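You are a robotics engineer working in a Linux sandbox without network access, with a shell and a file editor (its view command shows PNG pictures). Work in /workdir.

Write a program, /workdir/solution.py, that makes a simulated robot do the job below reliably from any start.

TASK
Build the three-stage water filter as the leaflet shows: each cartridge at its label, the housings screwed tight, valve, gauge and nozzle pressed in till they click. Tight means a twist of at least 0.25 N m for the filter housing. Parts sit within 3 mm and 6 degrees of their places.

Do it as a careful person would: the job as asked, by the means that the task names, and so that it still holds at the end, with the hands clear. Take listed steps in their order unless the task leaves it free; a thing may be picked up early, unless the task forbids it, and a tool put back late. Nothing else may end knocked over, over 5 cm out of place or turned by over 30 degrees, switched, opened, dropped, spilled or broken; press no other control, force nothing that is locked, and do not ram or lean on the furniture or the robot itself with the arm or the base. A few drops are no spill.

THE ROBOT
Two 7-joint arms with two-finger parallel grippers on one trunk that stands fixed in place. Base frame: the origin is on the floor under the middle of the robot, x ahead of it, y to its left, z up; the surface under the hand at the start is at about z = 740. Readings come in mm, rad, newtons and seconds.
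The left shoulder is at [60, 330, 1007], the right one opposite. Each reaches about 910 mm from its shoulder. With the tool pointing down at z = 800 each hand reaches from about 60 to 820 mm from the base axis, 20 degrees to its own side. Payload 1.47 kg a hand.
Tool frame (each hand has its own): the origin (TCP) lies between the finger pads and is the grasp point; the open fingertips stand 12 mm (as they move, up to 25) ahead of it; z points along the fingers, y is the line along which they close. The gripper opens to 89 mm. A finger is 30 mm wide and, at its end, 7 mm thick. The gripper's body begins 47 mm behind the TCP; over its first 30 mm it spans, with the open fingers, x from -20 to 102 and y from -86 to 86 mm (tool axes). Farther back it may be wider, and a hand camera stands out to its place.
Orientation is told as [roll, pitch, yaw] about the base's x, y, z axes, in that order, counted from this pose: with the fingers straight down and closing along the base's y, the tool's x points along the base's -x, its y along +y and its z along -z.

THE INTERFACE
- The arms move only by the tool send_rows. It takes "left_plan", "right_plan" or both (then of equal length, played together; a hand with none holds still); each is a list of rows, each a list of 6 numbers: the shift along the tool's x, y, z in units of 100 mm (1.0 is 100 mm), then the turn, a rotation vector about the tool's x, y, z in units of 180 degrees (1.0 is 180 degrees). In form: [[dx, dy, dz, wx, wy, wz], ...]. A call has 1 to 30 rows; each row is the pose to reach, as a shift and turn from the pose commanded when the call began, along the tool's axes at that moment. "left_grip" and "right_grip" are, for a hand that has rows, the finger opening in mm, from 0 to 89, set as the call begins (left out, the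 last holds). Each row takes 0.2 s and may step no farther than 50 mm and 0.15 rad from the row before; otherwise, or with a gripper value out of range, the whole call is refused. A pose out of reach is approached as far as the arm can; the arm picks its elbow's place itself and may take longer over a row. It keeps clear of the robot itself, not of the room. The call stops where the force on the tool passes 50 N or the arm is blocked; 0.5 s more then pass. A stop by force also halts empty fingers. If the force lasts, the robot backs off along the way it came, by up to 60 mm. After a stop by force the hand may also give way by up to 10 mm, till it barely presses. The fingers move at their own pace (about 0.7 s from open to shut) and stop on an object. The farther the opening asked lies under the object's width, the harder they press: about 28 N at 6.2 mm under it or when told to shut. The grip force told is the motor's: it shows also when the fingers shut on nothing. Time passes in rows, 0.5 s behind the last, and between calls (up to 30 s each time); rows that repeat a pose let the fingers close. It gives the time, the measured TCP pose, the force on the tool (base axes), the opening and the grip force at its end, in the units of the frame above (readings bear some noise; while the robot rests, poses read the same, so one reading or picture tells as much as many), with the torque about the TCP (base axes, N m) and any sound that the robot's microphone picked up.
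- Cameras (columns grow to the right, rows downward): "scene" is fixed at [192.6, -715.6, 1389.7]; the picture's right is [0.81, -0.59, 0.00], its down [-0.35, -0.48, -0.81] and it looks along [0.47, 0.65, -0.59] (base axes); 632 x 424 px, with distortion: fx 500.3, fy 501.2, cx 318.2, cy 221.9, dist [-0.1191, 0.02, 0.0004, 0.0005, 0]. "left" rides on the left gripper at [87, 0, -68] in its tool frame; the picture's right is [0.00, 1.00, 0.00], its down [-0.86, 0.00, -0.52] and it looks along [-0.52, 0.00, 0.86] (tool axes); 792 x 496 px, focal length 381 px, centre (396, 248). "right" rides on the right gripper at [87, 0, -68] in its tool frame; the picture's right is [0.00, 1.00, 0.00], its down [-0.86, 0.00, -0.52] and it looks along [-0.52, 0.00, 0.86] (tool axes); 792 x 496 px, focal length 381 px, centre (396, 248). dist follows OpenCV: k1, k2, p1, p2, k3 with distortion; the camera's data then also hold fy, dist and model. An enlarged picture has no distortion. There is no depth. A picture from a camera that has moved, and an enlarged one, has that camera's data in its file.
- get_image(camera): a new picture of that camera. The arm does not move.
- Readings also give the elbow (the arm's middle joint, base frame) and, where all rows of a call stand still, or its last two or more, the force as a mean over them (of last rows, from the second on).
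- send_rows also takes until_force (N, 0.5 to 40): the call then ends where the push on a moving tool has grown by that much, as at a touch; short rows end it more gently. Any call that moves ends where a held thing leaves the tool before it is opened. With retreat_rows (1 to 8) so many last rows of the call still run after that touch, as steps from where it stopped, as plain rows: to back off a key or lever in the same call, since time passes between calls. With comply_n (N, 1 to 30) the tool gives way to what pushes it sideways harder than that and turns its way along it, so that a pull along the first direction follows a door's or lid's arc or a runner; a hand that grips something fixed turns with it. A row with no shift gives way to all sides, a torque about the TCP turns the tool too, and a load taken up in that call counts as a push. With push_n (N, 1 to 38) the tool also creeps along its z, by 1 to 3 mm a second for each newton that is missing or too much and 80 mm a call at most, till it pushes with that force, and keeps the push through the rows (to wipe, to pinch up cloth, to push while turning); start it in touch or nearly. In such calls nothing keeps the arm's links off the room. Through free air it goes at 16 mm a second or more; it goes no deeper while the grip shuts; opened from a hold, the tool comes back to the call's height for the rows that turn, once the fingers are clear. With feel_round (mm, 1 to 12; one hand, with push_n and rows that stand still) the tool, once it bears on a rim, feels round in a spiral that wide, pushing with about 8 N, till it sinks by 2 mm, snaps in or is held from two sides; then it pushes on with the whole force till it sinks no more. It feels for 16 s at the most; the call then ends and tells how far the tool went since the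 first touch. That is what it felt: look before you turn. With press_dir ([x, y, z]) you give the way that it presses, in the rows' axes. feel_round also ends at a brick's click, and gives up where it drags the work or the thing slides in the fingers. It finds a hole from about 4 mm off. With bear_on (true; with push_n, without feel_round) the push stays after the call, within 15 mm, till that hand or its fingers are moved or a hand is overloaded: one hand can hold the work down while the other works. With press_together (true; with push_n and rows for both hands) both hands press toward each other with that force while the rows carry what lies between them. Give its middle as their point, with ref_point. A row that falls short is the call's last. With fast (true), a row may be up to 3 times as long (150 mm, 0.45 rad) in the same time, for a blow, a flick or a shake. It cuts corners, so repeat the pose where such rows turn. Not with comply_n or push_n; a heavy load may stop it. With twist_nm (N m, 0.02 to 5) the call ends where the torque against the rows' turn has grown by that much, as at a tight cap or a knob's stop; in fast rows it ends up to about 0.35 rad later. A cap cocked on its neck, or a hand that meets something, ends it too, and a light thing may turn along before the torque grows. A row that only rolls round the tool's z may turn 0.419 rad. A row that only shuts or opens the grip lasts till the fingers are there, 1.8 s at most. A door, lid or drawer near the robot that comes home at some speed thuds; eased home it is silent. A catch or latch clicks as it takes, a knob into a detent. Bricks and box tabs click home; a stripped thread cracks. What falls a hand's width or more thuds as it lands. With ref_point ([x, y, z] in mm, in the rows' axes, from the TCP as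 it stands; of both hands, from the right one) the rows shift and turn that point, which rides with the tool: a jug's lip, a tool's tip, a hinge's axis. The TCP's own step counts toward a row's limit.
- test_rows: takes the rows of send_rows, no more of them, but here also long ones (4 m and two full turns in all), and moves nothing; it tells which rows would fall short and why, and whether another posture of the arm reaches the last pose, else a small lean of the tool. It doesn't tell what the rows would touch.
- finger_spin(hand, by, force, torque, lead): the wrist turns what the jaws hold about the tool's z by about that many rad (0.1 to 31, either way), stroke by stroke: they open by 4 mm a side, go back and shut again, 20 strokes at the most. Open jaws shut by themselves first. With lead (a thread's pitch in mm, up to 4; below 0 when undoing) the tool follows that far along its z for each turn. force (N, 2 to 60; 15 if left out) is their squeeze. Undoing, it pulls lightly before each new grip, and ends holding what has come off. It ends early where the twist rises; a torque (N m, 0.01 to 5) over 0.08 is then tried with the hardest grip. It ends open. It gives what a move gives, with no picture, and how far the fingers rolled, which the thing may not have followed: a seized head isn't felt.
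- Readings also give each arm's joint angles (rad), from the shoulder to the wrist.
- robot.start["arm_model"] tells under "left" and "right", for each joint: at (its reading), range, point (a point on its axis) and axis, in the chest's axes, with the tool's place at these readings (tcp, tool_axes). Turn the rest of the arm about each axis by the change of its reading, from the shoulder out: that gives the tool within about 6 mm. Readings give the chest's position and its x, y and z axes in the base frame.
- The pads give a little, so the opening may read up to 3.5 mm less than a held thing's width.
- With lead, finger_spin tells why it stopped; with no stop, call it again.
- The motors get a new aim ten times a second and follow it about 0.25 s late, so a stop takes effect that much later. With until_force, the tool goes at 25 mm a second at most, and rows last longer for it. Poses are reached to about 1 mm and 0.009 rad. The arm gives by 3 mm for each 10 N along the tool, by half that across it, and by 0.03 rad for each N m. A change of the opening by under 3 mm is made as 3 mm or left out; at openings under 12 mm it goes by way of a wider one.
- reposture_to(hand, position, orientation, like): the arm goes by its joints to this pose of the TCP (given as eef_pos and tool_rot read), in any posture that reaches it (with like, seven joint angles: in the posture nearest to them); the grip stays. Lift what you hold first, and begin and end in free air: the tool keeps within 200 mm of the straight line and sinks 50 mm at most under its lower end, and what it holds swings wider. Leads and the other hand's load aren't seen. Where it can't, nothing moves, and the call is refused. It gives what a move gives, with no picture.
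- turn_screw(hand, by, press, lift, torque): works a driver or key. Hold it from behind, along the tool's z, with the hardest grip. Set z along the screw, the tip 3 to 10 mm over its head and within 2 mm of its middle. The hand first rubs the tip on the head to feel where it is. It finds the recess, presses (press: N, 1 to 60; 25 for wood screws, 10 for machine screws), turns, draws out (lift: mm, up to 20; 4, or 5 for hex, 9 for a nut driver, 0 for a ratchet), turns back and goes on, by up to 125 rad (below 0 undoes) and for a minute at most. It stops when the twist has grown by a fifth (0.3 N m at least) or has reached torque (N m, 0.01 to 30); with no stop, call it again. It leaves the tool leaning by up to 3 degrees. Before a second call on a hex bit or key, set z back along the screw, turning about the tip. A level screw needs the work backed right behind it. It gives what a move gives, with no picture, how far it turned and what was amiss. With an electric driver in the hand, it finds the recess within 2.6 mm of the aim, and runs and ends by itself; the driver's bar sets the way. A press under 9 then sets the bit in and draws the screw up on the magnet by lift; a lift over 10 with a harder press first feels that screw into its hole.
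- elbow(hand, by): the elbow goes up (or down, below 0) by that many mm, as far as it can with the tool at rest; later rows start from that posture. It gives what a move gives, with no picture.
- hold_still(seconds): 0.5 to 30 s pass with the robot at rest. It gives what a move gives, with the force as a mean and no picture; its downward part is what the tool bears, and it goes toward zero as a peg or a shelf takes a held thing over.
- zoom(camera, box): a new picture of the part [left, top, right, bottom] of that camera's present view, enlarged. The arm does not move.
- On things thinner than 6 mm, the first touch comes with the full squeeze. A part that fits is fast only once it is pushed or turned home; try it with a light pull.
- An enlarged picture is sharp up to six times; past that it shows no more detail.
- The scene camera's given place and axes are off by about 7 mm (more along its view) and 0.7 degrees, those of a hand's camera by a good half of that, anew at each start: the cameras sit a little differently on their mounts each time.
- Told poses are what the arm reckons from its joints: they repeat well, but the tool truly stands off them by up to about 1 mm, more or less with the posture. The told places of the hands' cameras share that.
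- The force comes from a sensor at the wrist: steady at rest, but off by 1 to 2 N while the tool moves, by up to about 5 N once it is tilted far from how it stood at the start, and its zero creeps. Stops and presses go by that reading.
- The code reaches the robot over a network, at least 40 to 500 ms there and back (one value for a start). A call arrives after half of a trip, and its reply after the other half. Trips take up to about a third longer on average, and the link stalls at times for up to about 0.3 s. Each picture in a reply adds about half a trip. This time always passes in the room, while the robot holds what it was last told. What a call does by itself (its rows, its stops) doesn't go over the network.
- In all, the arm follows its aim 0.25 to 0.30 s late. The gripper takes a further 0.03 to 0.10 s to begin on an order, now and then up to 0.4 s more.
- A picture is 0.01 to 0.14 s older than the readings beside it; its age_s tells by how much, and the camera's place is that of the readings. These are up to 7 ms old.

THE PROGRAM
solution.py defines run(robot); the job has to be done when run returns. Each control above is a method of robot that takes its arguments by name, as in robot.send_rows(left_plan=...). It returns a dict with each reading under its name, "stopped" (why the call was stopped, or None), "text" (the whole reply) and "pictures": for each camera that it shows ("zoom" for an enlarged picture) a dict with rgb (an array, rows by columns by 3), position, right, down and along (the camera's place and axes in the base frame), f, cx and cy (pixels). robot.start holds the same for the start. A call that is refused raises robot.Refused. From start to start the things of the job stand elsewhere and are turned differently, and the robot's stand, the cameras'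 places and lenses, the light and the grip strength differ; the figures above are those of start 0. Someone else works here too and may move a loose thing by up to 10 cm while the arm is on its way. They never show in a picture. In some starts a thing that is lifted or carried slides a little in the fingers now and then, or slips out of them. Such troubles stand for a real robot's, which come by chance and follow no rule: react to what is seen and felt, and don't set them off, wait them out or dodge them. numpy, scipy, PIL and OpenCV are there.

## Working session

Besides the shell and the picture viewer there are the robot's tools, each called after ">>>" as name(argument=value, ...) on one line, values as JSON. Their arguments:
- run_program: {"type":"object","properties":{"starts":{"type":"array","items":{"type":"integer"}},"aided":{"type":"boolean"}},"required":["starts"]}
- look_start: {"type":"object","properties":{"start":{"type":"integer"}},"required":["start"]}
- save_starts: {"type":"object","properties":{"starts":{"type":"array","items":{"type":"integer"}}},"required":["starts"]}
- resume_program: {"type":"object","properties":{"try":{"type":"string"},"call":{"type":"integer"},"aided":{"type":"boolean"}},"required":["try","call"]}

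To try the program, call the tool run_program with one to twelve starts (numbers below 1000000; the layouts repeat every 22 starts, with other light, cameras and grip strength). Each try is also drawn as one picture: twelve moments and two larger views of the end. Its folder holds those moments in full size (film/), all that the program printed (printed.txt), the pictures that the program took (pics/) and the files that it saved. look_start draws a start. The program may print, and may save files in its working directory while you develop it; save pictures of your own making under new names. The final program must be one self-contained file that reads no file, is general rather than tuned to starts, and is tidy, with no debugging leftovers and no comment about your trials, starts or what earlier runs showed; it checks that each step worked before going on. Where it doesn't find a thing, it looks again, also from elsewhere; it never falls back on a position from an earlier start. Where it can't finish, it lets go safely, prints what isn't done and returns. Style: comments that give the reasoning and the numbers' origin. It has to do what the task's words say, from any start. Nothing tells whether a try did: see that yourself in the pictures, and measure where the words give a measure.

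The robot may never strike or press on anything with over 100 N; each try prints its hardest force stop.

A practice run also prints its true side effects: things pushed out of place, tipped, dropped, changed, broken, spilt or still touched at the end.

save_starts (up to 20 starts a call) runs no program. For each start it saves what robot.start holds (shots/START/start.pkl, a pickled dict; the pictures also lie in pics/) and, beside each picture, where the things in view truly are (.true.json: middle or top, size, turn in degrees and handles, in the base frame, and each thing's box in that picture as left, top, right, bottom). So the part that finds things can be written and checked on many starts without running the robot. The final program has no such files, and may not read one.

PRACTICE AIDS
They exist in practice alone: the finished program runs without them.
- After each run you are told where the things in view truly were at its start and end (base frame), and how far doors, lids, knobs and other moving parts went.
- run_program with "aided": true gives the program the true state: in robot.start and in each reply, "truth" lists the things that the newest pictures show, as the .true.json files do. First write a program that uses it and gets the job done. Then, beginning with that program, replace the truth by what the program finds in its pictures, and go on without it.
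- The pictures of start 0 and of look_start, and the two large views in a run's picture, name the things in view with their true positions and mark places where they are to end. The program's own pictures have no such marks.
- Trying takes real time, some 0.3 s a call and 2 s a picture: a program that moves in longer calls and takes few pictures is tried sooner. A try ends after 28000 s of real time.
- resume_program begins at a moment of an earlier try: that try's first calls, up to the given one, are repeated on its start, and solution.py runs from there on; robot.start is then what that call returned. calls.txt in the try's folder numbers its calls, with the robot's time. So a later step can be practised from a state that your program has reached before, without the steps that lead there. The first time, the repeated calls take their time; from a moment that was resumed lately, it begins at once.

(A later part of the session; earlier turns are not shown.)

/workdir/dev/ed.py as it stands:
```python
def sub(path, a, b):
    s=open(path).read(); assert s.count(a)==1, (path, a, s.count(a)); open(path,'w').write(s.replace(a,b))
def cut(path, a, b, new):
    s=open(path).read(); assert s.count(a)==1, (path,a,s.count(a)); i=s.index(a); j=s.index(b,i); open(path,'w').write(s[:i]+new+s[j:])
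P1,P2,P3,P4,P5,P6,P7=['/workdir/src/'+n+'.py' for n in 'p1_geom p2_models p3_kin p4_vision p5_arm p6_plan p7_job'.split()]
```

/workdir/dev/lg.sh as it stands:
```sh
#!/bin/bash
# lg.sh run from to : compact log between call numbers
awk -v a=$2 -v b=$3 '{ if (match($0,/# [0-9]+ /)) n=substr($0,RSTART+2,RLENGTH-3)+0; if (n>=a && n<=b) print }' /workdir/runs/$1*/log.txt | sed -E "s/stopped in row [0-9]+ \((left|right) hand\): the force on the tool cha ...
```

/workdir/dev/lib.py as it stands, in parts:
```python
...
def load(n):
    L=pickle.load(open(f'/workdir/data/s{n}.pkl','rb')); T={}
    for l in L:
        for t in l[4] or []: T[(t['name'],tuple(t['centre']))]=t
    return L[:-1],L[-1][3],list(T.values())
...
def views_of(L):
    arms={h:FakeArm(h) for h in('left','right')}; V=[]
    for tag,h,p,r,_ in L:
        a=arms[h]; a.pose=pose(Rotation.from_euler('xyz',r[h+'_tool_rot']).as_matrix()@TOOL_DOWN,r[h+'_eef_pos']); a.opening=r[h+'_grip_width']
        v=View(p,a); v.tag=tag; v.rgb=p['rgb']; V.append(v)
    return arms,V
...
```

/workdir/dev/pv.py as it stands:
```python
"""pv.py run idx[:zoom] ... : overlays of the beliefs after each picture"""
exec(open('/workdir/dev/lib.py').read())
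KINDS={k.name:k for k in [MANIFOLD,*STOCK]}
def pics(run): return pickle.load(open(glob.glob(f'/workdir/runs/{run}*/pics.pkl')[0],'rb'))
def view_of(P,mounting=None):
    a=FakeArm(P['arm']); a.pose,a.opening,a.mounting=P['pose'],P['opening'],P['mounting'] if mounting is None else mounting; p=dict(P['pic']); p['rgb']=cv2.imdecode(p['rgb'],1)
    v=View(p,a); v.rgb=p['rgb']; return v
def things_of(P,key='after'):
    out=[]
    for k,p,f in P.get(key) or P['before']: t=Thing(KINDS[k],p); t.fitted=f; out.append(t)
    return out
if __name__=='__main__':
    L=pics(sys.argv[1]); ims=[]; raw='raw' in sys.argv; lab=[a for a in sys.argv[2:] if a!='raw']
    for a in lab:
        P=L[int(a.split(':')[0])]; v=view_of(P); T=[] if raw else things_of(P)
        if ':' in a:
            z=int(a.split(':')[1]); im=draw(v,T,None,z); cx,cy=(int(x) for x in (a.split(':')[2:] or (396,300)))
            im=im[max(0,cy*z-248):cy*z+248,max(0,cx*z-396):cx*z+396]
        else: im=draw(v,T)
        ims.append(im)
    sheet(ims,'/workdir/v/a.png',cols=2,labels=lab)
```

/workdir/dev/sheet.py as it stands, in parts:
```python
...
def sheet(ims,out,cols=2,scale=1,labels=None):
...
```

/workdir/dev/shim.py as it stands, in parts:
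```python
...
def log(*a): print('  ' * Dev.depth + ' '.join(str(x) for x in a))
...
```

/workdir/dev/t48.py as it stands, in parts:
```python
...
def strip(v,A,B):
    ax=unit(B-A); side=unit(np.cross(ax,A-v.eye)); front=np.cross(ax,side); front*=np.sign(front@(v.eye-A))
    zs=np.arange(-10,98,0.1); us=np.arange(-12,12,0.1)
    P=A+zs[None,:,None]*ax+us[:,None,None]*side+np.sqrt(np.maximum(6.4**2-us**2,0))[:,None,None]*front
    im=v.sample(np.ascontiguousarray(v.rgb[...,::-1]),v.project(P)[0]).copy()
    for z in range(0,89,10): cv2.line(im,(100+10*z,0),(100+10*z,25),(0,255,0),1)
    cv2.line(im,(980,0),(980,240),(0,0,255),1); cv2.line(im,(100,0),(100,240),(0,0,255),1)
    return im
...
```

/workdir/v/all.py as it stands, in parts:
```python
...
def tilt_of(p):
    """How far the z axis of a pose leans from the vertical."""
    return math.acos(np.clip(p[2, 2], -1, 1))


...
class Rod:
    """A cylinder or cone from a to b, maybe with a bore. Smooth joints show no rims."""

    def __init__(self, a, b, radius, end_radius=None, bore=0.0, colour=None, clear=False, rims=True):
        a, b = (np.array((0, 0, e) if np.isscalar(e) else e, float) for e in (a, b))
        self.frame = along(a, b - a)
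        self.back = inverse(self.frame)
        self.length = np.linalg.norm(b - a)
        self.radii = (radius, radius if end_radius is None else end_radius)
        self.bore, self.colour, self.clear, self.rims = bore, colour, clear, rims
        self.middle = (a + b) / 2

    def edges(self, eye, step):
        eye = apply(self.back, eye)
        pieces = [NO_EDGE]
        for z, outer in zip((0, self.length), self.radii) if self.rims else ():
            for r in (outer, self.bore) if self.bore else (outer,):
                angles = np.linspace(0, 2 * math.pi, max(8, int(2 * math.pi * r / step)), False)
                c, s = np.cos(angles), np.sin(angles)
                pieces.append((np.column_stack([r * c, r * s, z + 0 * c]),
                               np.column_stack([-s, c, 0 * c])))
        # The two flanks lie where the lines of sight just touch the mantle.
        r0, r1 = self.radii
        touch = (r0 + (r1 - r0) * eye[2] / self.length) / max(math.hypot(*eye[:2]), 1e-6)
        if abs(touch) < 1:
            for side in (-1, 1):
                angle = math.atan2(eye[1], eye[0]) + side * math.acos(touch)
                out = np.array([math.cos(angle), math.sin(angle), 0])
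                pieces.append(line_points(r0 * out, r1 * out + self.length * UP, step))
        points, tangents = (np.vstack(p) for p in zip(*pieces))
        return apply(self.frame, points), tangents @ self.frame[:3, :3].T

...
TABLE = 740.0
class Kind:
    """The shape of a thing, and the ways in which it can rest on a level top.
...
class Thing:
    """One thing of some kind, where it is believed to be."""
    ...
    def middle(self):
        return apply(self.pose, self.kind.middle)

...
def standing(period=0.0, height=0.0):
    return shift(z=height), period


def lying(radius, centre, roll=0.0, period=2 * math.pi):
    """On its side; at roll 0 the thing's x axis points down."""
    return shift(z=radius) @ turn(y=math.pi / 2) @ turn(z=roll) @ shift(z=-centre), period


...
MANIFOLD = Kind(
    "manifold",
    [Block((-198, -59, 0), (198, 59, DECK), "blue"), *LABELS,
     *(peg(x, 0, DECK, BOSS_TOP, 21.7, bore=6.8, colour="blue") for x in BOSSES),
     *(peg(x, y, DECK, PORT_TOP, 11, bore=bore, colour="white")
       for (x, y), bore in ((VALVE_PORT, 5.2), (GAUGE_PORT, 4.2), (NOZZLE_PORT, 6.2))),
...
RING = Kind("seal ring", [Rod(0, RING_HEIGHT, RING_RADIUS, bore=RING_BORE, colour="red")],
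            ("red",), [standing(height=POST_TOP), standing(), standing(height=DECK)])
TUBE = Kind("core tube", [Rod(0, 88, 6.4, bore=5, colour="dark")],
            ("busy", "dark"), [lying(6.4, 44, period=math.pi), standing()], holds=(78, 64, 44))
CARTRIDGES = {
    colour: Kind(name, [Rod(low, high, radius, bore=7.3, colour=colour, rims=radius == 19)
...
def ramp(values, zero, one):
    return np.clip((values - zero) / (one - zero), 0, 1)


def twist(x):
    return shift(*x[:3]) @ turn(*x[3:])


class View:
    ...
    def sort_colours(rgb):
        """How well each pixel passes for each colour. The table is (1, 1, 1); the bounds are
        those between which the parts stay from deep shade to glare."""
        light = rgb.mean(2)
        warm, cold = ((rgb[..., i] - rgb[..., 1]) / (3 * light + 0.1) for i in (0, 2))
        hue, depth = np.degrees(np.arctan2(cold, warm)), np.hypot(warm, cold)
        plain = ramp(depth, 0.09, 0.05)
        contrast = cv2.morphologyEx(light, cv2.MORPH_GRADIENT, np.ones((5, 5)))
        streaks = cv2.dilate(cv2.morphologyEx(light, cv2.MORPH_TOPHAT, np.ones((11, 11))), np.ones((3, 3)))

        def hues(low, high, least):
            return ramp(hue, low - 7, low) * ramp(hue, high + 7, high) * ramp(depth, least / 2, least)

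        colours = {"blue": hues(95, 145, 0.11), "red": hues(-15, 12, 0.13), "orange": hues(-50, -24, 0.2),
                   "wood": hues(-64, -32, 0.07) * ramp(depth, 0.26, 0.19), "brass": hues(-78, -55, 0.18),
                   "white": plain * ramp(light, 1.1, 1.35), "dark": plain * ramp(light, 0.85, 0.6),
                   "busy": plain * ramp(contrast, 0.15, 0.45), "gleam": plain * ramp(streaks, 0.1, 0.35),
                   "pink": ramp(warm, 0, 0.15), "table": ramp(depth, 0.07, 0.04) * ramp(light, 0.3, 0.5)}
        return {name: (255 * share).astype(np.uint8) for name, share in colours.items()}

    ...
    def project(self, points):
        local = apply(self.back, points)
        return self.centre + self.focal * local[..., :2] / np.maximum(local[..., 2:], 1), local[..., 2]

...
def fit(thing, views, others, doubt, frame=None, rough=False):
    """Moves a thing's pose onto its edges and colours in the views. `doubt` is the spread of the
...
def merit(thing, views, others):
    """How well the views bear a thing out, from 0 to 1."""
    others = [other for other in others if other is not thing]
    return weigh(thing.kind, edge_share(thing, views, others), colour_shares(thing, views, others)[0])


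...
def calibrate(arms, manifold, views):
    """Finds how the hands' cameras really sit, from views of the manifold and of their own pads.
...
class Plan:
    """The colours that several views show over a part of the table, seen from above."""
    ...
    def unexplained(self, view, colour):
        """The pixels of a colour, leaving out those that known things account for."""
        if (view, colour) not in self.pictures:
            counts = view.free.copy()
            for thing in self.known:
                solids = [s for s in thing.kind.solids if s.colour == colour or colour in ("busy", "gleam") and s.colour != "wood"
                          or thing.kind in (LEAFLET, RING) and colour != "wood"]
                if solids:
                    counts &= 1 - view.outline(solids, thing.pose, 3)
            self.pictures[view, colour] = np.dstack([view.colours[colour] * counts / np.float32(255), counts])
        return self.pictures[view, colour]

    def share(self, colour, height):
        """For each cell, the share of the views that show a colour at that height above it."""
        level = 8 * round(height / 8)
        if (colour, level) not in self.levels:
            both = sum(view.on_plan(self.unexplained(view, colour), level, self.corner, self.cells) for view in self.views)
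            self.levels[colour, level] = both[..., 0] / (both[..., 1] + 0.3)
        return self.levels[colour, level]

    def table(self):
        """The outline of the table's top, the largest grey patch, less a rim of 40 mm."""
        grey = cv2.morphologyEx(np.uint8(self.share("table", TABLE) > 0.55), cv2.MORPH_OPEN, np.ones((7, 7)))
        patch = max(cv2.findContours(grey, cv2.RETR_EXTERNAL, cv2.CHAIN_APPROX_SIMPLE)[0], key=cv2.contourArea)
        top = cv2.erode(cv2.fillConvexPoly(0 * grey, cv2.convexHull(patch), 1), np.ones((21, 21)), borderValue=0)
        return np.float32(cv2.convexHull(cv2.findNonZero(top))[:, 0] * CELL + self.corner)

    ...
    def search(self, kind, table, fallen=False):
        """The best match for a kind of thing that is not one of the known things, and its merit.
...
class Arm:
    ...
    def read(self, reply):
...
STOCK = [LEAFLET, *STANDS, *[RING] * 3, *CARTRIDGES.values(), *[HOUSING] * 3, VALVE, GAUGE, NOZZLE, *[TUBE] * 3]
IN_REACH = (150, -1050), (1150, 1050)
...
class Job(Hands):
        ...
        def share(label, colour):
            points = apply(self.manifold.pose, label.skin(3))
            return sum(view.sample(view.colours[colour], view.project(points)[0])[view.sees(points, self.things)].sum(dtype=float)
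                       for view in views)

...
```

```bash
cd /workdir && dev/lg.sh 052_start114 168 215; echo ......; dev/lg.sh 052_start114 488 535; echo .....; dev/lg.sh 052_start114 672 760
```

```text
 # 168 335s R send 7 {u: 2} [631. -96.9 810.9] F [ 0.5 -0.2 0.2] w 9.5 TOUCH
 # 169 336s R send 1 [631. -96.9 811. ] F [ 0.1 -0.2 0.2] w 9.5 
 # 170 337s R send 1 {g: 20.0} [631. -97. 811.7] F [ 0.1 0. -0.2] w 20.4 
 # 171 340s R send 7 [630.7 -97. 880.6] F [ 0.3 -0.2 0. ] w 20.4 
 # 172 picture 36 right insert
 > see_in_place seal ring seal ring
 < see_in_place merit 0.65 err [ 0.6 -0.2 0. ] tilt 0/0 yaw -90/-137.0
== call 172 t 340 cpu 47
> prepare
 > take outlet nozzle
 > come_to outlet nozzle
 # 173 358s R send 1 {g: 61.57} [630.7 -97. 880.6] F [ 0.2 0.1 -0.2] w 62.1 
 # 174 360s R send 1 [631. -96.8 896.9] F [ 0.3 -0.1 -0.4] w 62.1 
 # 176 364s R send 3 [ 878.2 -139.7 839.4] F [-0.1 0.4 -0.2] w 62.1 
 # 177 picture 37 right come_to
 gone? outlet nozzle False moved 1.8 err [1.2 0.6 0.4] tilt 90/90 yaw 26/27.0
 < come_to right lean 45/45 cost 2.7 w 48 s 0 o 62 back 0/0 err [1.2 0.6 0.4] tilt 90/90 yaw 26/27.0
 # 178 366s R send 1 [ 879.2 -137.6 837.9] F [ 0.3 0.1 -0.1] w 62.1 
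 # 179 372s R send 28 {u: 5} [ 879.1 -137.7 768.5] F [ 0.1 0.2 -0.2] w 62.1 
 # 180 374s R send 1 {g: 0.0} [ 879.2 -137.6 768.4] F [ 0.4 -0.1 0.9] w 19.6 
Trying again, as the fingers did not close on the outlet nozzle.
> recover
 # 181 375s R send 1 {g: 33.6} [ 879.1 -137.7 768.2] F [-0.1 0.1 0. ] w 33.2 
 # 182 377s R send 6 [ 878.1 -137.9 903. ] F [ 0. 0. -0.4] w 33.2 
 # 184 381s R send 1 {g: 89.0} [768.2 -68.3 946.8] F [ 0.1 0.3 -0.3] w 88.7 
 > take_stock
 gone? inlet valve False moved 1.7 err [ 0.1 -0.9 0.4] tilt 90/90 yaw -120/-120.0
 gone? pressure gauge False moved 2.0 err [-1.3 -0.2 0.1] tilt 0/0 yaw -0/79.0
 < take_stock missing []
> prepare
 > take outlet nozzle
 > come_to outlet nozzle
 # 195 423s R send 1 {g: 33.08} [ 825.9 -284.5 947. ] F [ 0.2 0.5 -0.1] w 33.2 
 # 198 430s R send 3 [ 883.5 -137.6 842.6] F [0. 0.2 0.2] w 33.2 
 # 199 picture 42 right come_to
 < come_to right lean 46/46 cost 2.2 w 19 s 0 o 33 back 0/0 err [-0.6 -1.4 0.4] tilt 90/90 yaw 78/79.0
 # 200 431s R send 1 [ 883.5 -138.9 841.7] F [ 0.1 0.2 -0.2] w 33.2 
 # 201 437s R send 28 {u: 5} [ 883.8 -138.4 771.3] F [ 0.3 0.5 -0.1] w 33.2 
 # 202 439s R send 1 {g: 0.0} [ 883.8 -138.5 771.4] F [0.2 0.4 0.3] w 18.4 
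 # 203 442s R send 10 {u: 14} [ 883.3 -138.3 801.5] F [ 0.1 0.5 -0.5] w 18.4 
 > set_down
 # 204 443s R send 5 [ 883.4 -138.5 906.5] F [ 0.5 0.6 -0.9] Tz -0.05 w 18.4 
 # 207 450s R send 4 [470.8 -10.7 812.3] F [ 0.7 0.1 -0.5] Tz 0.07 w 18.4 
 # 208 457s R send 30 {u: 3} [470.7 -10.7 775.9] F [ 0.4 0.1 -0.5] Tz 0.06 w 18.4 
 # 209 459s R send 11 {u: 3} [470.6 -10.8 772.2] F [ 0.3 0. -0.3] w 18.4 TOUCH
 # 210 460s R send 8 {u: 3} [470.7 -10.8 771.9] F [ 0.3 -0.1 -0.3] w 18.4 TOUCH
 # 211 461s R send 1 [470.8 -10.8 773.1] F [ 0.6 0.3 -0.5] Tz 0.08 w 18.4 
 # 212 462s R send 1 {g: 33.4} [470.8 -10.9 773.1] F [ 0.4 0.3 -0.2] Tz 0.08 w 33.2 
 # 213 465s R send 7 [470.4 -10.9 843.1] F [ 0.2 -0.1 -0.4] w 33.2 
 # 214 picture 43 right set_down
 gone? outlet nozzle False moved 3.9 err [-0.6 -2.7 0.4] tilt 90/90 yaw -132/-129.0
== 3 core tube call 214 t 465 cpu 90
> take core tube
 > come_to core tube
 # 215 468s R send 1 {g: 26.73} [470.4 -10.9 842.8] F [ 0.4 0.2 -0.2] Tz 0.06 w 26.4 
......
 # 488 picture 74 left aim
 > measure_load
 < measure_load [612.2 137. 809.7] share 0.56 err [0.6 1. 0.7] tilt 0/1 yaw 50/138.0
 > mouth inlet valve
 < mouth [ 0.9 0.5 46.4]
 # 489 1331s L send 1 [597.5 152.6 825.1] F [ 0.9 0.2 -0.4] Tz -0.08 w 26.4 
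 > lower
 # 490 1335s L send 16 {u: 3.5} [597.4 152.6 812.2] F [0.7 0.2 0.4] Tz -0.07 w 26.4 TOUCH
 # 491 1336s L send 6 {u: 3.5} [597.3 152.6 812.1] F [0.8 0. 0.3] w 26.4 TOUCH
 # 492 1344s L send 2 {'push_n': 5, 'feel_round': 4} [596. 152.1 809.3] F [1.4 0.5 0.8] Tz -0.06 w 26.4 stopped in row 2 (left hand): it sank and bears again, or is held from two sides
 # 493 1345s L send 1 [595.8 151.7 810.4] F [ 0.8 0.5 -0.2] Tz -0.11 w 26.4 
 # 494 1347s L send 6 {u: 3.5} [596.1 151.9 809. ] F [1.4 0.4 0. ] Tz -0.1 w 26.4 TOUCH
 # 495 1348s L send 5 {u: 3.5} [596.1 151.9 809. ] F [1.1 0.2 0.2] Tz -0.06 w 26.4 TOUCH
 # 496 picture 75 left push_past_seal
 > measure_load
 < measure_load [612.8 138.1 784.6] share 0.56 err [0.4 0.1 0.7] tilt 1/1 yaw 51/137.0
 > press
 # 497 1350s L send 1 [596.1 151.9 809. ] F [0.3 0.6 2.3] Tz -0.07 w 26.4 
 # 498 1351s L send 1 [596. 152. 808.9] F [ 0.1 -0.1 5.3] Tz -0.08 w 26.4 
 # 499 1352s L send 1 [596.1 151.8 808.8] F [-1.2 0.6 10.1] Tz -0.08 w 26.4 
 # 500 1353s L send 1 [596.1 151.8 808.6] F [-1.5 0.4 12.6] Tz -0.08 w 26.4 
 # 501 1354s L send 1 [595.9 151.8 807.7] F [-2.6 0.9 15.8] Tz -0.07 w 26.4 
 # 502 1355s L send 1 [595.9 151.8 807.2] F [-3.7 -0.2 17.7] Tz -0.09 w 26.4 
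 # 503 1356s L send 1 [595.7 151.6 807.1] F [ 0.6 -0.4 1. ] w 26.4 
 # 504 1358s L send 3 [595.6 152. 830.9] F [ 0.5 0.3 -0.6] Tz -0.07 w 26.4 
Trying again, as the inlet valve is held so that it can't be set down.
> recover
 # 505 1359s L send 4 [595.7 152.3 921.8] F [ 0.1 0.2 -0.2] w 26.4 
 > set_down
 # 506 1361s L send 1 [595.6 152.3 936. ] F [ 0.5 0. -0.6] w 26.4 
 # 509 1366s L send 3 [447.3 172.8 822.2] F [ 1.1 0.4 -0.6] Tz 0.1 w 26.4 
 # 510 1373s L send 30 {u: 3} [447.4 172.9 785.9] F [ 0.7 0.6 -0.8] Tz 0.08 w 26.4 
 # 511 1377s L send 21 {u: 3} [447.4 172.7 771.7] F [ 0.9 0.4 -0.3] Tz 0.07 w 26.4 TOUCH
 # 512 1378s L send 10 {u: 3} [447.3 172.6 771.7] F [ 0.9 0.6 -0.3] Tz 0.09 w 26.4 TOUCH
 # 513 1379s L send 1 [447.3 172.6 771.7] F [ 0.7 0.4 -0.1] Tz 0.07 w 26.4 
 # 514 1380s L send 1 {g: 41.4} [447.3 172.6 771.7] F [ 0.9 0.5 -0.3] Tz 0.08 w 40.8 
 # 515 1382s L send 7 [447.2 172.9 842.7] F [ 0.8 0.4 -0.4] Tz 0.08 w 41.1 
 # 516 picture 76 left set_down
 gone? inlet valve False moved 2.2 err [ 0.2 -1.1 0.3] tilt 90/90 yaw -1/-1.0
 # 517 1384s L send 1 {g: 55.1} [447.4 173. 842.4] F [ 0.8 0.6 -0.4] Tz 0.08 w 54.7 
 # 518 1386s L send 3 [446.9 172.3 902.2] F [ 0.9 0.5 -0.6] Tz 0.08 w 54.7 
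 # 521 1393s L send 1 {g: 89.0} [595.6 51.5 980.3] F [ 0.9 0.3 -0.6] w 88.7 
 > take_stock
 gone? outlet nozzle False moved 3.1 err [ 0.9 -0. 0.4] tilt 90/90 yaw -132/-129.0
 < take_stock missing []
> take inlet valve
 > come_to inlet valve
 # 531 1409s L send 1 {g: 39.79} [595.8 252.4 979.9] F [ 1.1 0.2 -0.5] w 39.6 
 # 533 1412s L send 3 [444.8 153.5 840.6] F [ 1.2 0.3 -0.4] Tz 0.09 w 39.6 
 # 534 picture 81 left come_to
 < come_to left lean 30/60 cost 0.4 w 26 s 0 o 40 back 0/0 err [ 0.3 -1.1 0.3] tilt 90/90 yaw -1/-1.0
 # 535 1413s L send 1 [444.6 153.3 840.9] F [ 1.1 0.6 -0.3] Tz 0.09 w 39.6 
.....
 # 672 1684s L send 1 {g: 89.0} [673.2 105.2 944.3] F [1.4 0.5 0.1] w 88.4 
 < inspect foot 772.8 err [0.7 0.1 0.9] tilt 1/0 yaw -93/-93.0
== 14 outlet nozzle call 679 t 1694 cpu 143
> take outlet nozzle
 > come_to outlet nozzle
 # 680 1698s L send 1 {g: 33.0} [705.9 137.9 944. ] F [1.3 0.3 0.4] w 32.8 
 # 683 1704s L send 3 [447.7 6.1 838.9] F [0.8 0.4 0.1] Tz -0.07 w 32.8 
 # 684 picture 102 left come_to
 gone? outlet nozzle False moved 1.7 err [-0.2 -1.3 0.4] tilt 90/90 yaw -130/-129.0
 < come_to left lean 50/40 cost 0.4 w 19 s 0 o 33 back 0/45 err [-0.2 -1.3 0.4] tilt 90/90 yaw -130/-129.0
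 # 685 1705s L send 1 [446.5 5.5 839.3] F [1.2 0. 0.4] Tz -0.07 w 32.8 
 # 686 1712s L send 28 {u: 5} [446.1 5.4 769.4] F [1.2 0.5 0.4] Tz -0.1 w 32.8 
 # 687 1713s L send 1 {g: 0.0} [446. 5.4 769.3] F [1.1 0.7 0.4] Tz -0.11 w 18.9 
 # 688 1716s L send 10 {u: 14} [446.2 5.4 798.9] F [ 1. 0.5 -0.3] Tz -0.09 w 18.9 
> insert outlet nozzle
 # 689 1717s L send 5 [445.5 5.5 884.4] F [1.2 0.3 0.6] Tz -0.1 w 0.0 stopped in row 5 (left hand): the held thing left the tool
Trying again, as the outlet nozzle left the fingers.
> recover
 # 690 1718s L send 1 {g: 14.0} [445.5 5.6 884.2] F [1.1 0.2 0.1] Tz -0.07 w 13.9 
 # 691 1719s L send 1 [445.4 5.6 898.8] F [1. 0.9 0.1] Tz -0.13 w 13.9 
 > take_stock
 < take_stock missing []
> take outlet nozzle
 > come_to outlet nozzle
 # 705 1759s L send 1 {g: 33.0} [ 249.9 479.9 1129.9] F [0.9 0.5 0.2] w 32.8 
 # 707 1763s L send 3 [458.4 53.9 838.9] F [1. 0.6 0.3] Tz -0.05 w 32.8 
 # 708 picture 107 left come_to
 gone? outlet nozzle False moved 2.0 err [ 1.3 -0.1 0.4] tilt 90/90 yaw 165/165.0
 < come_to left lean 50/40 cost 0.5 w 19 s 0 o 33 back 0/45 err [ 1.3 -0.1 0.4] tilt 90/90 yaw 165/165.0
 # 709 1765s L send 1 [459.9 56. 839.1] F [0.7 0.4 0.2] w 32.8 
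 # 710 1771s L send 28 {u: 5} [460.1 55.6 769.5] F [0.7 0.5 0.4] w 32.8 
 # 711 1772s L send 1 {g: 0.0} [460. 55.6 769.5] F [0.8 0.4 0.7] w 18.4 
 # 712 1775s L send 10 {u: 14} [459.7 55.8 799.5] F [ 0.8 0.3 -0.1] Tz -0.06 w 18.4 
> insert outlet nozzle
 # 713 1777s L send 5 [459.5 55.7 893.7] F [0.9 0.2 0.2] Tz -0.06 w 0.0 stopped in row 5 (left hand): the held thing left the tool
Trying again, as the outlet nozzle left the fingers.
> recover
 # 714 1778s L send 1 {g: 14.0} [459.5 55.5 893.8] F [1.1 0.3 0.3] Tz -0.08 w 13.9 
 # 716 1782s L send 1 {g: 89.0} [449.9 -42.4 980.2] F [1.1 0.2 0.5] w 88.7 
 > take_stock
 < take_stock missing []
> take outlet nozzle
 > come_to outlet nozzle
 # 725 1806s L send 1 {g: 33.0} [450.3 157.8 980. ] F [1. 0.4 0.6] w 32.8 
 # 728 1811s L send 3 [465.7 22.8 839. ] F [0.8 0.6 0.6] Tz -0.09 w 32.8 
 # 729 picture 112 left come_to
 < come_to left lean 50/40 cost 0.4 w 19 s 0 o 33 back 0/45 err [-0. -1. 0.4] tilt 90/90 yaw -133/-132.0
 # 730 1813s L send 1 [464.3 22.3 838.7] F [0.7 0.6 0.9] Tz -0.08 w 32.8 
 # 731 1819s L send 28 {u: 5} [464.9 22.3 769. ] F [0.8 0.4 0.7] Tz -0.06 w 32.8 
 # 732 1820s L send 1 {g: 0.0} [465. 22.3 769. ] F [1. 0.6 0.8] Tz -0.05 w 18.9 
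 # 733 1823s L send 10 {u: 14} [464.1 22. 798.9] F [ 0.9 0.4 -0.1] Tz -0.08 w 18.9 
> insert outlet nozzle
 # 734 1825s L send 5 [464.2 22.2 904.4] F [0.7 0.3 0.1] Tz -0.06 w 18.9 
 # 736 1826s L send 3 [492.3 -4.6 910.5] F [0.9 0.6 0.2] Tz -0.08 w 18.9 
 # 737 1828s L send 3 [517.3 -30.3 918.3] F [1.3 0.2 0. ] Tz -0.08 w 18.9 
 # 738 1830s L send 3 [538.7 -54.7 926.7] F [ 0.7 0.7 -0.1] Tz -0.09 w 18.9 
 # 739 1831s L send 3 [556.6 -78.4 938.5] F [1.1 0.5 0.3] Tz -0.07 w 18.9 
 # 740 1832s L send 3 [570.9 -99.5 950.6] F [0.7 0.3 0.2] w 18.4 
 # 742 1836s L send 3 [ 620.6 -197.5 851.4] F [1.1 0.5 0.2] w 18.4 
 # 743 picture 113 left aim
 > measure_load
 < measure_load [ 639.5 -199.3 809.8] share 0.62 err [ 1.9 -0.8 1.2] tilt 1/1 yaw 72/75.0
 > mouth outlet nozzle
 < mouth [ 1. -1.1 46.9]
 # 744 1838s L send 1 [ 622.7 -197.7 842.9] F [1. 0.9 0.2] Tz -0.06 w 18.4 
 > lower
 # 745 1842s L send 16 {u: 3.5} [ 622.1 -197.3 824.9] F [ 0.6 0.3 -0.3] w 18.4 TOUCH
 # 746 1843s L send 2 {u: 3.5} [ 622. -197.3 824.9] F [0.2 1. 1.5] w 18.4 
 # 747 picture 114 left push_past_seal
 > measure_load
 < measure_load [ 642.5 -199.1 784.8] share 0.51 err [-3.6 -0.7 1.1] tilt 4/0 yaw 97/75.0
 # 748 1846s L send 4 [ 625. -196.5 827.1] F [ 2.5 0.4 -0.1] w 18.4 
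 > press
 # 749 1846s L send 1 [ 624.7 -196.5 827. ] F [3. 1.1 1.9] w 18.4 
 # 750 1847s L send 1 [ 624.6 -196.4 825.2] F [3. 2.2 3.3] w 18.4 
 # 751 1848s L send 1 [ 624.7 -196.8 824.1] F [4.5 2.7 5.1] w 18.4 
 # 752 1849s L send 1 [ 625.2 -196.2 821.4] F [7.6 2.6 4.8] w 18.4 
 # 753 1851s L send 1 [ 624.9 -196.2 821.3] F [ 1.3 0.5 -1.3] w 18.4 
 # 754 1852s L send 1 [ 625. -196.2 821.3] F [ 1.4 -0.2 -3.7] w 18.4 
 # 755 1855s L send 1 {g: 33.9} [ 624.9 -196.4 820. ] F [1.2 0.1 0.5] w 33.2 
 # 756 1857s L send 6 [ 598.3 -194. 858.1] F [1.3 0.7 0.5] w 33.2 
 # 757 1859s L send 7 [ 598.3 -194.1 928.7] F [1. 0.4 0.5] w 33.2 
> seat outlet nozzle
 > inspect outlet nozzle
 # 760 1864s L send 1 {g: 89.0} [ 640.4 -130.4 929.2] F [1. 0.2 0.5] Tz -0.06 w 88.7 
```

```bash
cd /workdir && dev/lg.sh 052_start114 536 572; cat > dev/t49.py <<'EOF'
exec(open('/workdir/dev/pv.py').read().split("\nif __name__")[0])
def lined(v):
    rgb = cv2.GaussianBlur(v.rgb.astype(np.float32), (0, 0), 0.8); light=rgb.mean(2); light/=np.median(light)
    lid=cv2.morphologyEx(light,cv2.MORPH_CLOSE,np.ones((7,7)))
    return cv2.dilate((lid-light)/(lid+0.1),np.ones((5,5)))
L=pics('052_start113'); ims=[]
for i,c in ((4,(688,-431,790)),(5,(688,-431,790)),(6,(688,-431,790)),(41,(688,-431,790)),(51,(640,58,814)),(55,(640,-30,814)),(44,(681,-277,752)),(57,(681,-277,752)),(59,(356,112,747)),(61,(356,112,747)),(94,(356,112,747)),(98,(356,112,747))):
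    v=view_of(L[i]); u=v.project(np.array([c],float))[0][0]; f=np.uint8(255*ramp(lined(v),0,0.3))
    def crop(im): return cv2.resize(cv2.getRectSubPix(im,(130,130),tuple(map(float,u))),None,fx=2,fy=2)
    ims.append(np.hstack([crop(np.ascontiguousarray(v.rgb[...,::-1])),crop(cv2.cvtColor(f,cv2.COLOR_GRAY2BGR))]))
sheet(ims,'/workdir/v/a.png',cols=3)
EOF
python3 dev/t49.py
```

```text
 # 536 1420s L send 28 {u: 5} [444.2 152.6 770.6] F [ 0.9 0.6 -0.2] Tz 0.09 w 39.6 
 # 537 1421s L send 1 {g: 0.0} [444.1 152.7 770.6] F [ 0.7 0.6 -0.1] Tz 0.09 w 26.4 
 # 538 1424s L send 10 {u: 14} [444.1 152.6 800.5] F [ 1.2 0.4 -0.7] Tz 0.09 w 26.4 
> insert inlet valve
 # 539 1426s L send 5 [443.9 152.7 904.9] F [ 1.1 0.7 -0.9] Tz 0.09 w 26.4 
 # 542 1432s L send 3 [595.5 149.7 853. ] F [ 0.8 0.2 -0.1] Tz -0.07 w 26.4 
 # 543 picture 82 left aim
 > measure_load
 < measure_load [613.3 135.9 808.5] share 0.49 err [-0.3 1.5 0.5] tilt 0/1 yaw 48/135.0
 > mouth inlet valve
 < mouth [ 0.7 0.4 46.4]
 # 544 1434s L send 1 [595.5 152.3 844.4] F [ 0.9 0.1 -0.2] Tz -0.06 w 26.4 
 > lower
 # 545 1438s L send 16 {u: 3.5} [595.5 152.4 830.7] F [1.3 0.2 0.1] Tz -0.08 w 26.4 TOUCH
 # 546 1439s L send 4 {u: 3.5} [595.3 152.4 830.7] F [1.3 0.2 0.4] Tz -0.07 w 26.4 TOUCH
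 # 547 1456s L send 2 {'push_n': 5, 'feel_round': 4} [595.8 152.3 824.7] F [2.5 0.6 3.6] Tz -0.1 w 26.4 ['the left tool went since the first touch: [0.6, 0.1, -6.0]']
 # 548 picture 83 left push_past_seal
 > measure_load
 < measure_load [613. 138.3 782.2] share 0.58 err [0.6 0.9 1. ] tilt 4/4 yaw 47/134.0
 # 549 1459s L send 3 [593.2 153.9 823.2] F [1.1 0.6 4.1] Tz -0.11 w 26.4 
 > press
 # 550 1460s L send 1 [592.9 153.9 823. ] F [0.4 0.8 5.5] Tz -0.13 w 26.4 
 # 551 1461s L send 1 [593.5 153.5 819.9] F [0. 1.1 4.2] Tz -0.11 w 26.4 
 # 552 1462s L send 1 [594.5 153.2 819.7] F [-0.5 1.7 6.9] Tz -0.13 w 26.4 
 # 553 1463s L send 1 [593.7 153.4 819.3] F [ 0.8 -0.1 7. ] Tz -0.09 w 26.4 
 # 554 1464s L send 1 [593.6 153.2 819.4] F [ 3.8 -0.6 4.8] Tz -0.07 w 26.4 
 # 555 1465s L send 1 [593.5 153.2 819.5] F [ 4.2 -0.5 2.9] Tz -0.11 w 26.4 
 # 556 1466s L send 1 {g: 41.4} [593.4 153.2 819.4] F [0.7 0.4 0.1] Tz -0.08 w 41.1 
 # 557 1468s L send 7 [591.8 152.8 887.4] F [ 0.6 0.5 -0.1] Tz -0.1 w 41.1 
> seat inlet valve
 > inspect inlet valve
 # 558 1470s L send 3 [592.5 152.7 947.1] F [ 1.1 1. -0.1] Tz -0.17 w 41.1 
 # 561 1478s L send 1 {g: 89.0} [612.8 105. 943.9] F [ 0.7 0.7 -0.3] w 88.4 
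 < inspect foot 778.7 err [1.4 0.3 0.7] tilt 1/1 yaw 46/135.0
 # 569 1492s L send 1 {g: 26.0} [645.6 137.7 944.1] F [ 1.2 0.6 -0.3] w 25.7 
 # 571 1498s L send 18 {u: 5} [614.8 137.4 858.8] F [ 0.9 0.7 -0.5] w 25.7 
 # 572 1500s L send 1 {g: 0.0} [614.8 137.5 858.8] F [ 1.2 0.8 -0.5] w 11.6 
```

View /workdir/v/a.png

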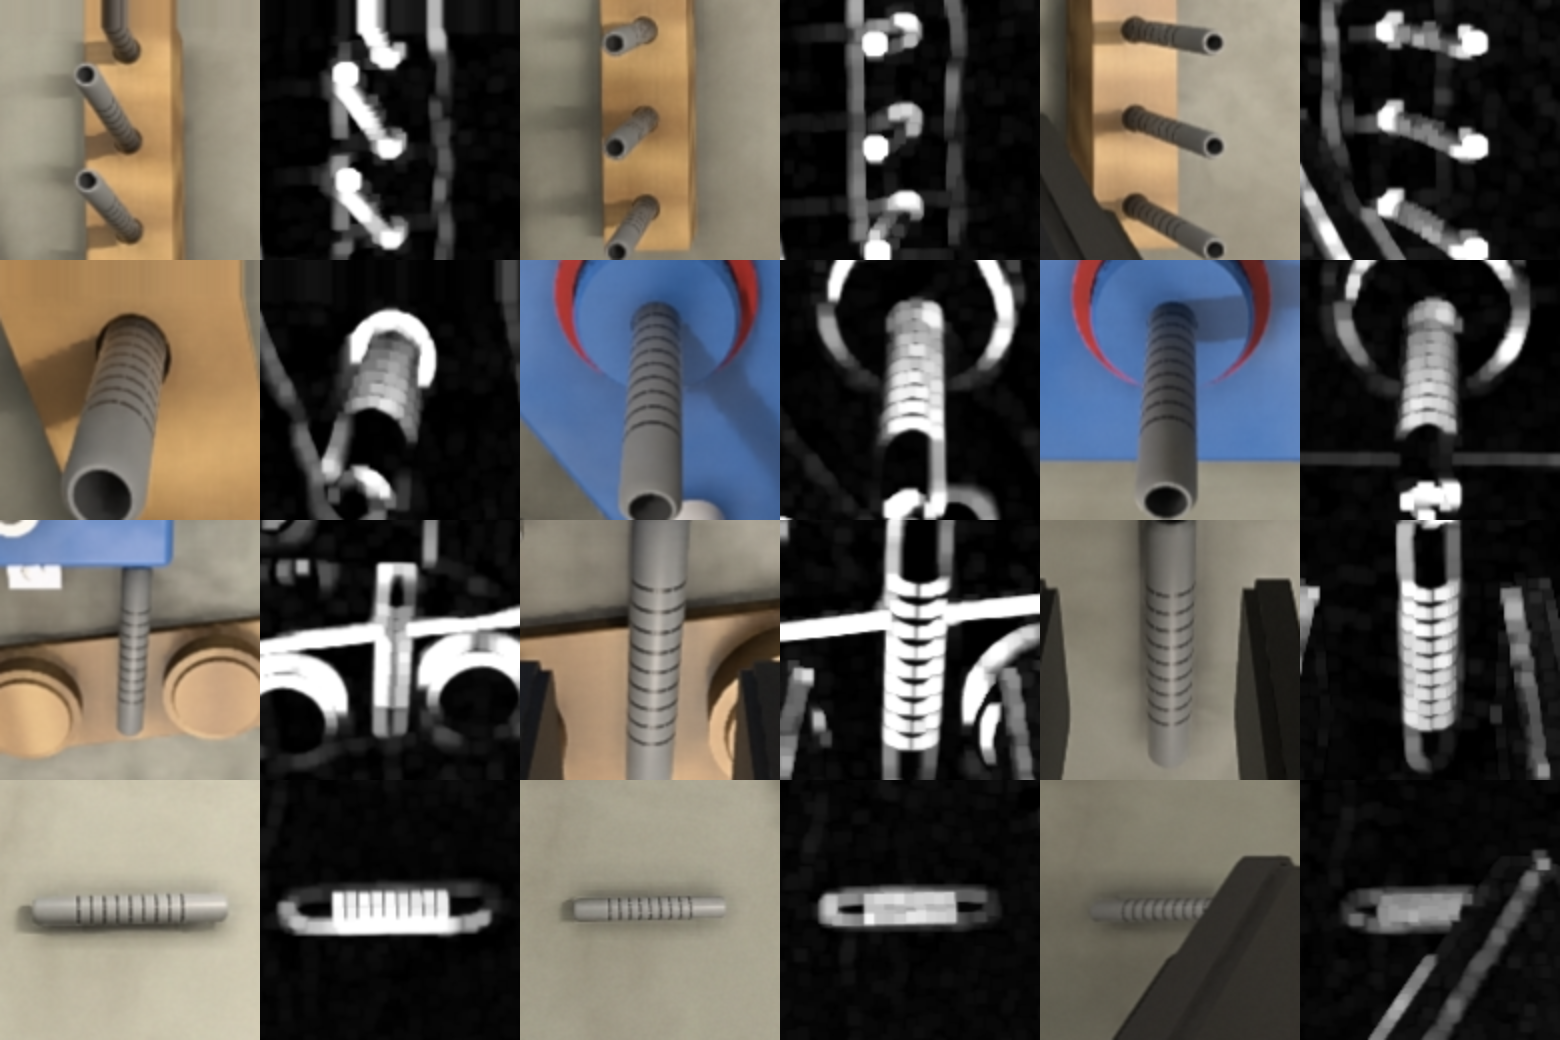

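```bash
cd /workdir && cat > /tmp/e.py <<'EOF'
exec(open('/workdir/dev/ed.py').read())
sub(P1,'''    """A cylinder or cone from a to b, maybe with a bore. Smooth joints show no rims."""

    def __init__(self, a, b, radius, end_radius=None, bore=0.0, colour=None, clear=False, rims=True):''','''    """A cylinder or cone from a to b, maybe with a bore, or with lines round it at some distances
    from a. Smooth joints show no rims."""

    def __init__(self, a, b, radius, end_radius=None, bore=0.0, colour=None, clear=False, rims=True, lines=()):''')
sub(P1,'''        self.bore, self.colour, self.clear, self.rims = bore, colour, clear, rims
''','''        self.bore, self.colour, self.clear = bore, colour, clear
        self.circles = [(z, r) for z, outer in zip((0, self.length), self.radii) for r in (outer, bore) if r and rims]
        self.circles += [(z, radius) for z in lines]
''')
sub(P1,'''        for z, outer in zip((0, self.length), self.radii) if self.rims else ():
            for r in (outer, self.bore) if self.bore else (outer,):
                angles = np.linspace(0, 2 * math.pi, max(8, int(2 * math.pi * r / step)), False)
                c, s = np.cos(angles), np.sin(angles)
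                pieces.append((np.column_stack([r * c, r * s, z + 0 * c]),
                               np.column_stack([-s, c, 0 * c])))
''','''        for z, r in self.circles:
            angles = np.linspace(0, 2 * math.pi, max(8, int(2 * math.pi * r / step)), False)
            c, s = np.cos(angles), np.sin(angles)
            pieces.append((np.column_stack([r * c, r * s, z + 0 * c]), np.column_stack([-s, c, 0 * c])))
''')
sub(P2,'''TUBE = Kind("core tube", [Rod(0, 88, 6.4, bore=5, colour="dark")],
            ("busy", "dark"), [lying(6.4, 44, period=math.pi), standing()], holds=(78, 64, 44))
''','''# The tube's grey goes from black to brighter than the table with the light, so it is told by its nine slots.
TUBE = Kind("core tube", [Rod(0, 88, 6.4, bore=5, lines=[z + side for z in range(20, 69, 6) for side in (-0.8, 0.8)])],
            (), [lying(6.4, 44, period=math.pi), standing()], holds=(78, 64, 44), slotted=[(0, 0, z) for z in range(21, 68, 2)])
''')
sub(P4,'''        contrast = cv2.morphologyEx(light, cv2.MORPH_GRADIENT, np.ones((5, 5)))
        streaks = cv2.dilate(cv2.morphologyEx(light, cv2.MORPH_TOPHAT, np.ones((11, 11))), np.ones((3, 3)))
''','''        contrast = morph(light, cv2.MORPH_GRADIENT, 5)
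        streaks = morph(morph(light, cv2.MORPH_TOPHAT, 11), cv2.MORPH_DILATE, 3)
        cracks = morph(light, cv2.MORPH_BLACKHAT, 7)
        slots = morph(morph(cracks / (light + cracks + 0.1), cv2.MORPH_CLOSE, 13), cv2.MORPH_OPEN, 5)  # side by side, not alone
''')
sub(P4,'''                   "pink": ramp(warm, 0, 0.15), "table": ramp(depth, 0.07, 0.04) * ramp(light, 0.3, 0.5)}''','''                   "slotted": ramp(depth, 0.14, 0.07) * ramp(slots, 0.03, 0.12),
                   "pink": ramp(warm, 0, 0.15), "table": ramp(depth, 0.07, 0.04) * ramp(light, 0.3, 0.5)}''')
sub(P4,'''def twist(x):''','''def morph(image, operation, size):
    return cv2.morphologyEx(image, operation, np.ones((size, size)))


def twist(x):''')
sub(P4,'''grey = cv2.morphologyEx(np.uint8(self.share("table", TABLE) > 0.55), cv2.MORPH_OPEN, np.ones((7, 7)))''','''grey = morph(np.uint8(self.share("table", TABLE) > 0.55), cv2.MORPH_OPEN, 7)''')
sub(P4,'colour in ("busy", "gleam") and s.colour != "wood"','colour in ("busy", "gleam", "slotted") and s.colour != "wood"')
EOF
python3 /tmp/e.py
cat > dev/t50.py <<'EOF'
"""tube merits on the surveys, in place, and searches after drops"""
exec(open('/workdir/dev/pv.py').read().split("\nif __name__")[0])
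def err(t,T):
    c=[np.linalg.norm(np.array(x['centre'])-t.middle) for x in T if x['name']==t.kind.name]; return min(c) if c else -1
if 'survey' in sys.argv:
  for n in range(22):
    L,st,T=load(n); arms,V=views_of(L); S=[v for v in V if v.tag=='survey']; w,table,mount=pickle.load(open(f'/workdir/data/w{n}.pkl','rb'))
    known=[Thing(KINDS[k],p) for k,p in w if k!='core tube']; calibrate(list(arms.values()),known[0],V); s=''
    for i in range(4):
        m,t=Plan(S,known,*IN_REACH).search(TUBE,table,i==3); s+=f' {m:.2f}'+(f'({err(t,T):.1f})' if t else '')
        if i<3: known.append(t)
    print(n,s,flush=True)
if 'place' in sys.argv:
  for d in sorted(glob.glob('/workdir/runs/05*/pics.pkl')):
    r=d.split('/')[-2]; s=''
    for i,P in enumerate(pics(r)):
        if P['where']!='insert': continue
        T=things_of(P,'after'); v=view_of(P); t=min([t for t in T if t.kind is not MANIFOLD and t.kind is not RING],key=lambda t:np.linalg.norm((t.middle-P['pose'][:3,3])[:2]))
        if t.kind is TUBE and not any(o.fitted for o in T if 'cartridge' in o.kind.name) and np.linalg.norm((t.middle-P['pose'][:3,3])[:2])<30:
            O=[o for o in T if o is not t]; fit(t,[v],O,(0.8,0.8,1,0.02,0.02,0),t.pose); s+=f' {merit(t,[v],O):.2f}'
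    print(r,s)
EOF
python3 dev/t50.py place survey
```

```text
0  0.30(0.9) 0.26(1.7) 0.21(1.2) 0.20(38.2)
1  0.41(1.4) 0.36(1.3) 0.33(1.3) 0.14(283.3)
2  0.38(1.0) 0.31(0.5) 0.29(1.4) 0.24(293.4)
3  0.42(2.9) 0.40(2.0) 0.39(1.4) 0.15(255.1)
4  0.37(0.9) 0.34(0.8) 0.33(0.5) 0.19(367.8)
5  0.40(1.0) 0.37(0.3) 0.36(0.9) 0.16(197.7)
6  0.57(1.1) 0.39(1.4) 0.39(0.3) 0.22(37.3)
7  0.44(1.6) 0.41(0.6) 0.33(0.3) 0.27(24.9)
8  0.43(2.8) 0.35(1.1) 0.32(0.8) 0.40(10.3)
9  0.34(0.3) 0.30(0.8) 0.28(0.9) 0.15(15.5)
10  0.39(2.8) 0.28(1.1) 0.26(2.2) 0.29(13.0)
11  0.29(0.7) 0.25(0.6) 0.23(0.3) 0.22(330.3)
12  0.45(0.8) 0.45(1.1) 0.43(0.9) 0.18(14.7)
13  0.40(0.9) 0.32(1.3) 0.31(0.9) 0.19(313.5)
14  0.41(0.9) 0.38(0.9) 0.33(0.9) 0.29(347.2)
15  0.34(2.6) 0.33(0.6) 0.33(0.7) 0.25(34.4)
16  0.37(1.2) 0.36(1.4) 0.34(0.7) 0.26(284.9)
17  0.30(0.5) 0.25(0.9) 0.24(0.5) 0.24(274.8)
18  0.48(0.4) 0.41(0.4) 0.37(1.4) 0.24(10.0)
19  0.31(3.0) 0.29(0.9) 0.22(1.6) 0.21(36.0)
20  0.43(0.9) 0.42(2.2) 0.35(0.6) 0.18(277.0)
21  0.31(0.8) 0.24(1.3) 0.20(6.1) 0.24(230.3)
050_start116  0.42 0.32 0.36
050_start130  0.55 0.55 0.36
051_start120  0.47 0.42 0.52
051_start129  0.47 0.36 0.43
051_start131  0.45 0.36 0.43
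052_start110  0.39 0.33 0.34
052_start113  0.50 0.39
052_start114  0.47 0.34 0.44
052_start117  0.35 0.43 0.32
```

```bash
cd /workdir && cat > /tmp/e.py <<'EOF'
exec(open('/workdir/dev/ed.py').read())
sub(P1,'''        self.circles = [(z, r) for z, outer in zip((0, self.length), self.radii) for r in (outer, bore) if r and rims]
        self.circles += [(z, radius) for z in lines]
''','''        self.rims = [(z, r) for z, outer in zip((0, self.length), self.radii) for r in (outer, bore) if r and rims]
        self.lines = [(z, radius) for z in lines]
''')
sub(P1,'''        for z, r in self.circles:
''','''        distinct = math.hypot(*eye[:2]) / np.linalg.norm(eye) > step / 4  # seen from afar and aslant, lines run together
        for z, r in self.rims + self.lines * int(distinct):
''')
EOF
python3 /tmp/e.py
cat > dev/t51.py <<'EOF'
"""replays the searches of recoveries: t51.py run kindword... ; true merit with the thing taken out, and the best false one"""
exec(open('/workdir/dev/pv.py').read().split("\nif __name__")[0])
def groups(run):
    L=pics(run); log=open(glob.glob(f'/workdir/runs/{run}*/log.txt')[0]).read().split('\n'); out=[]; cur=None
    for l in log:
        if l.strip().startswith('> recover'): cur=[]
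        m=re.search(r'picture (\d+) \w+ pictures_from',l)
        if m and cur is not None: cur.append(int(m.group(1)))
        if '< take_stock' in l and cur: out.append(cur); cur=[]
        if l.startswith(('> take ','==','> seat','> tight','> prep','> insert')): cur=None
    return L,out
def err(t,T):
    c=[np.linalg.norm(np.array(x['centre'])-t.middle) for x in T if x['name']==t.kind.name]; return min(c) if c else -1
def table_of(run): return pickle.load(open(sorted(glob.glob(f'/workdir/runs/{run}*/state*.pkl'))[0],'rb'))['table']
if __name__=='__main__':
  run=sys.argv[1]; L,G=groups(run); table=table_of(run)
  for g in G:
    V=[view_of(L[i]) for i in g]; T=[t for i in g for t in L[i]['truth'] or []]; known=things_of(L[g[-1]],'before')
    c=np.mean([v.eye+v.frame[:3,2]*360 for v in V[:4]],0)[:2]; box=(c-260,c+260) if len(V)<8 else IN_REACH; s=''
    for k in dict.fromkeys(STOCK):
        if not any(w in k.name for w in sys.argv[2:]): continue
        K=list(known)
        for _ in range(2):
            m,t=Plan(V,K,*box).search(k,table,True); e=err(t,T) if t else -1; s+=f' | {k.name.split()[-1]} {m:.2f} e{e:.1f}'+(f' {t.middle.round()} t{math.degrees(tilt_of(t.pose)):.0f}' if t else '')
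            if not 0<=e<8: break
            K.append(t)
    print(g[0],len(g),s,flush=True)
EOF
(python3 dev/t50.py place survey > /tmp/a.txt &  python3 dev/t51.py 052_start113 tube; wait; cat /tmp/a.txt)
```

```text
42 7  | block 0.05 e302.5 [ 900. -215.  755.] t90 | tube 0.32 e3.7 [ 683. -276.  751.] t73 | tube 0.25 e2.0 [ 682. -280.  750.] t74
60 7  | block 0.02 e-1.0 [565. 218. 755.] t90 | tube 0.36 e1.1 [355. 112. 746.] t90 | tube 0.31 e4.2 [357. 110. 751.] t75
68 7  | block 0.02 e-1.0 [545. 189. 755.] t90 | tube 0.37 e0.8 [357. 112. 746.] t90 | tube 0.39 e343.2 [810. 354. 779.] t48
76 7  | block 0.05 e-1.0 [ 530. -126.  755.] t90 | tube 0.37 e0.7 [356. 112. 746.] t90 | tube 0.17 e219.3 [ 699. -236.  768.] t52
84 7  | block 0.02 e263.1 [ 838. -215.  755.] t90 | tube 0.32 e297.9 [ 877. -210.  804.] t0
91 8  | block 0.02 e634.3 [507. 177. 755.] t90 | tube 0.17 e8.7 [357. 121. 746.] t90
100 4  | block 0.02 e-1.0 [489. 225. 755.] t90 | tube 0.37 e1.7 [358. 112. 746.] t90 | tube 0.28 e336.9 [807. 348. 779.] t46
105 4  | block 0.01 e-1.0 [515. 238. 755.] t90 | tube 0.52 e365.5 [825. 369. 764.] t73
110 7  | block 0.04 e-1.0 [ 529. -127.  755.] t90 | tube 0.31 e63.9 [592. -38. 773.] t95
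0  0.42(1.0) 0.40(1.8) 0.31(1.3) 0.27(36.5)
1  0.61(1.4) 0.53(1.3) 0.49(1.2) 0.26(282.6)
2  0.54(0.9) 0.47(0.4) 0.44(1.2) 0.38(284.2)
3  0.63(2.4) 0.62(1.5) 0.58(2.1) 0.23(264.7)
4  0.60(0.9) 0.55(0.9) 0.53(0.4) 0.15(151.3)
5  0.67(0.8) 0.57(0.9) 0.56(0.2) 0.23(146.0)
6  0.62(1.4) 0.58(0.2) 0.43(3.4) 0.28(13.9)
7  0.63(0.7) 0.57(1.7) 0.55(0.3) 0.32(20.0)
8  0.60(1.6) 0.53(1.1) 0.48(0.9) 0.36(11.0)
9  0.50(0.4) 0.46(0.7) 0.46(0.9) 0.26(19.0)
10  0.57(1.2) 0.42(0.9) 0.40(1.8) 0.23(393.3)
11  0.44(0.6) 0.37(0.6) 0.36(0.3) 0.30(324.9)
12  0.71(1.1) 0.68(0.7) 0.66(1.0) 0.19(14.2)
13  0.62(0.9) 0.51(1.1) 0.46(1.1) 0.24(313.9)
14  0.64(1.0) 0.63(1.0) 0.56(0.9) 0.17(346.2)
15  0.53(0.3) 0.52(0.8) 0.51(0.8) 0.34(28.3)
16  0.56(1.2) 0.56(1.4) 0.53(0.7) 0.19(28.6)
17  0.43(0.5) 0.38(1.0) 0.37(0.5) 0.33(275.1)
18  0.66(0.4) 0.63(0.4) 0.54(1.6) 0.32(10.7)
19  0.50(1.4) 0.44(1.0) 0.33(1.3) 0.15(287.2)
20  0.68(0.9) 0.60(1.7) 0.59(0.5) 0.22(276.5)
21  0.44(0.9) 0.37(1.3) 0.29(1.1) 0.27(235.6)
050_start116  0.42 0.32 0.36
050_start130  0.55 0.55 0.36
051_start120  0.47 0.42 0.52
051_start129  0.47 0.36 0.43
051_start131  0.45 0.36 0.43
052_start110  0.39 0.33 0.34
052_start113  0.50 0.39
052_start114  0.47 0.34 0.44
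052_start117  0.35 0.43 0.32
```

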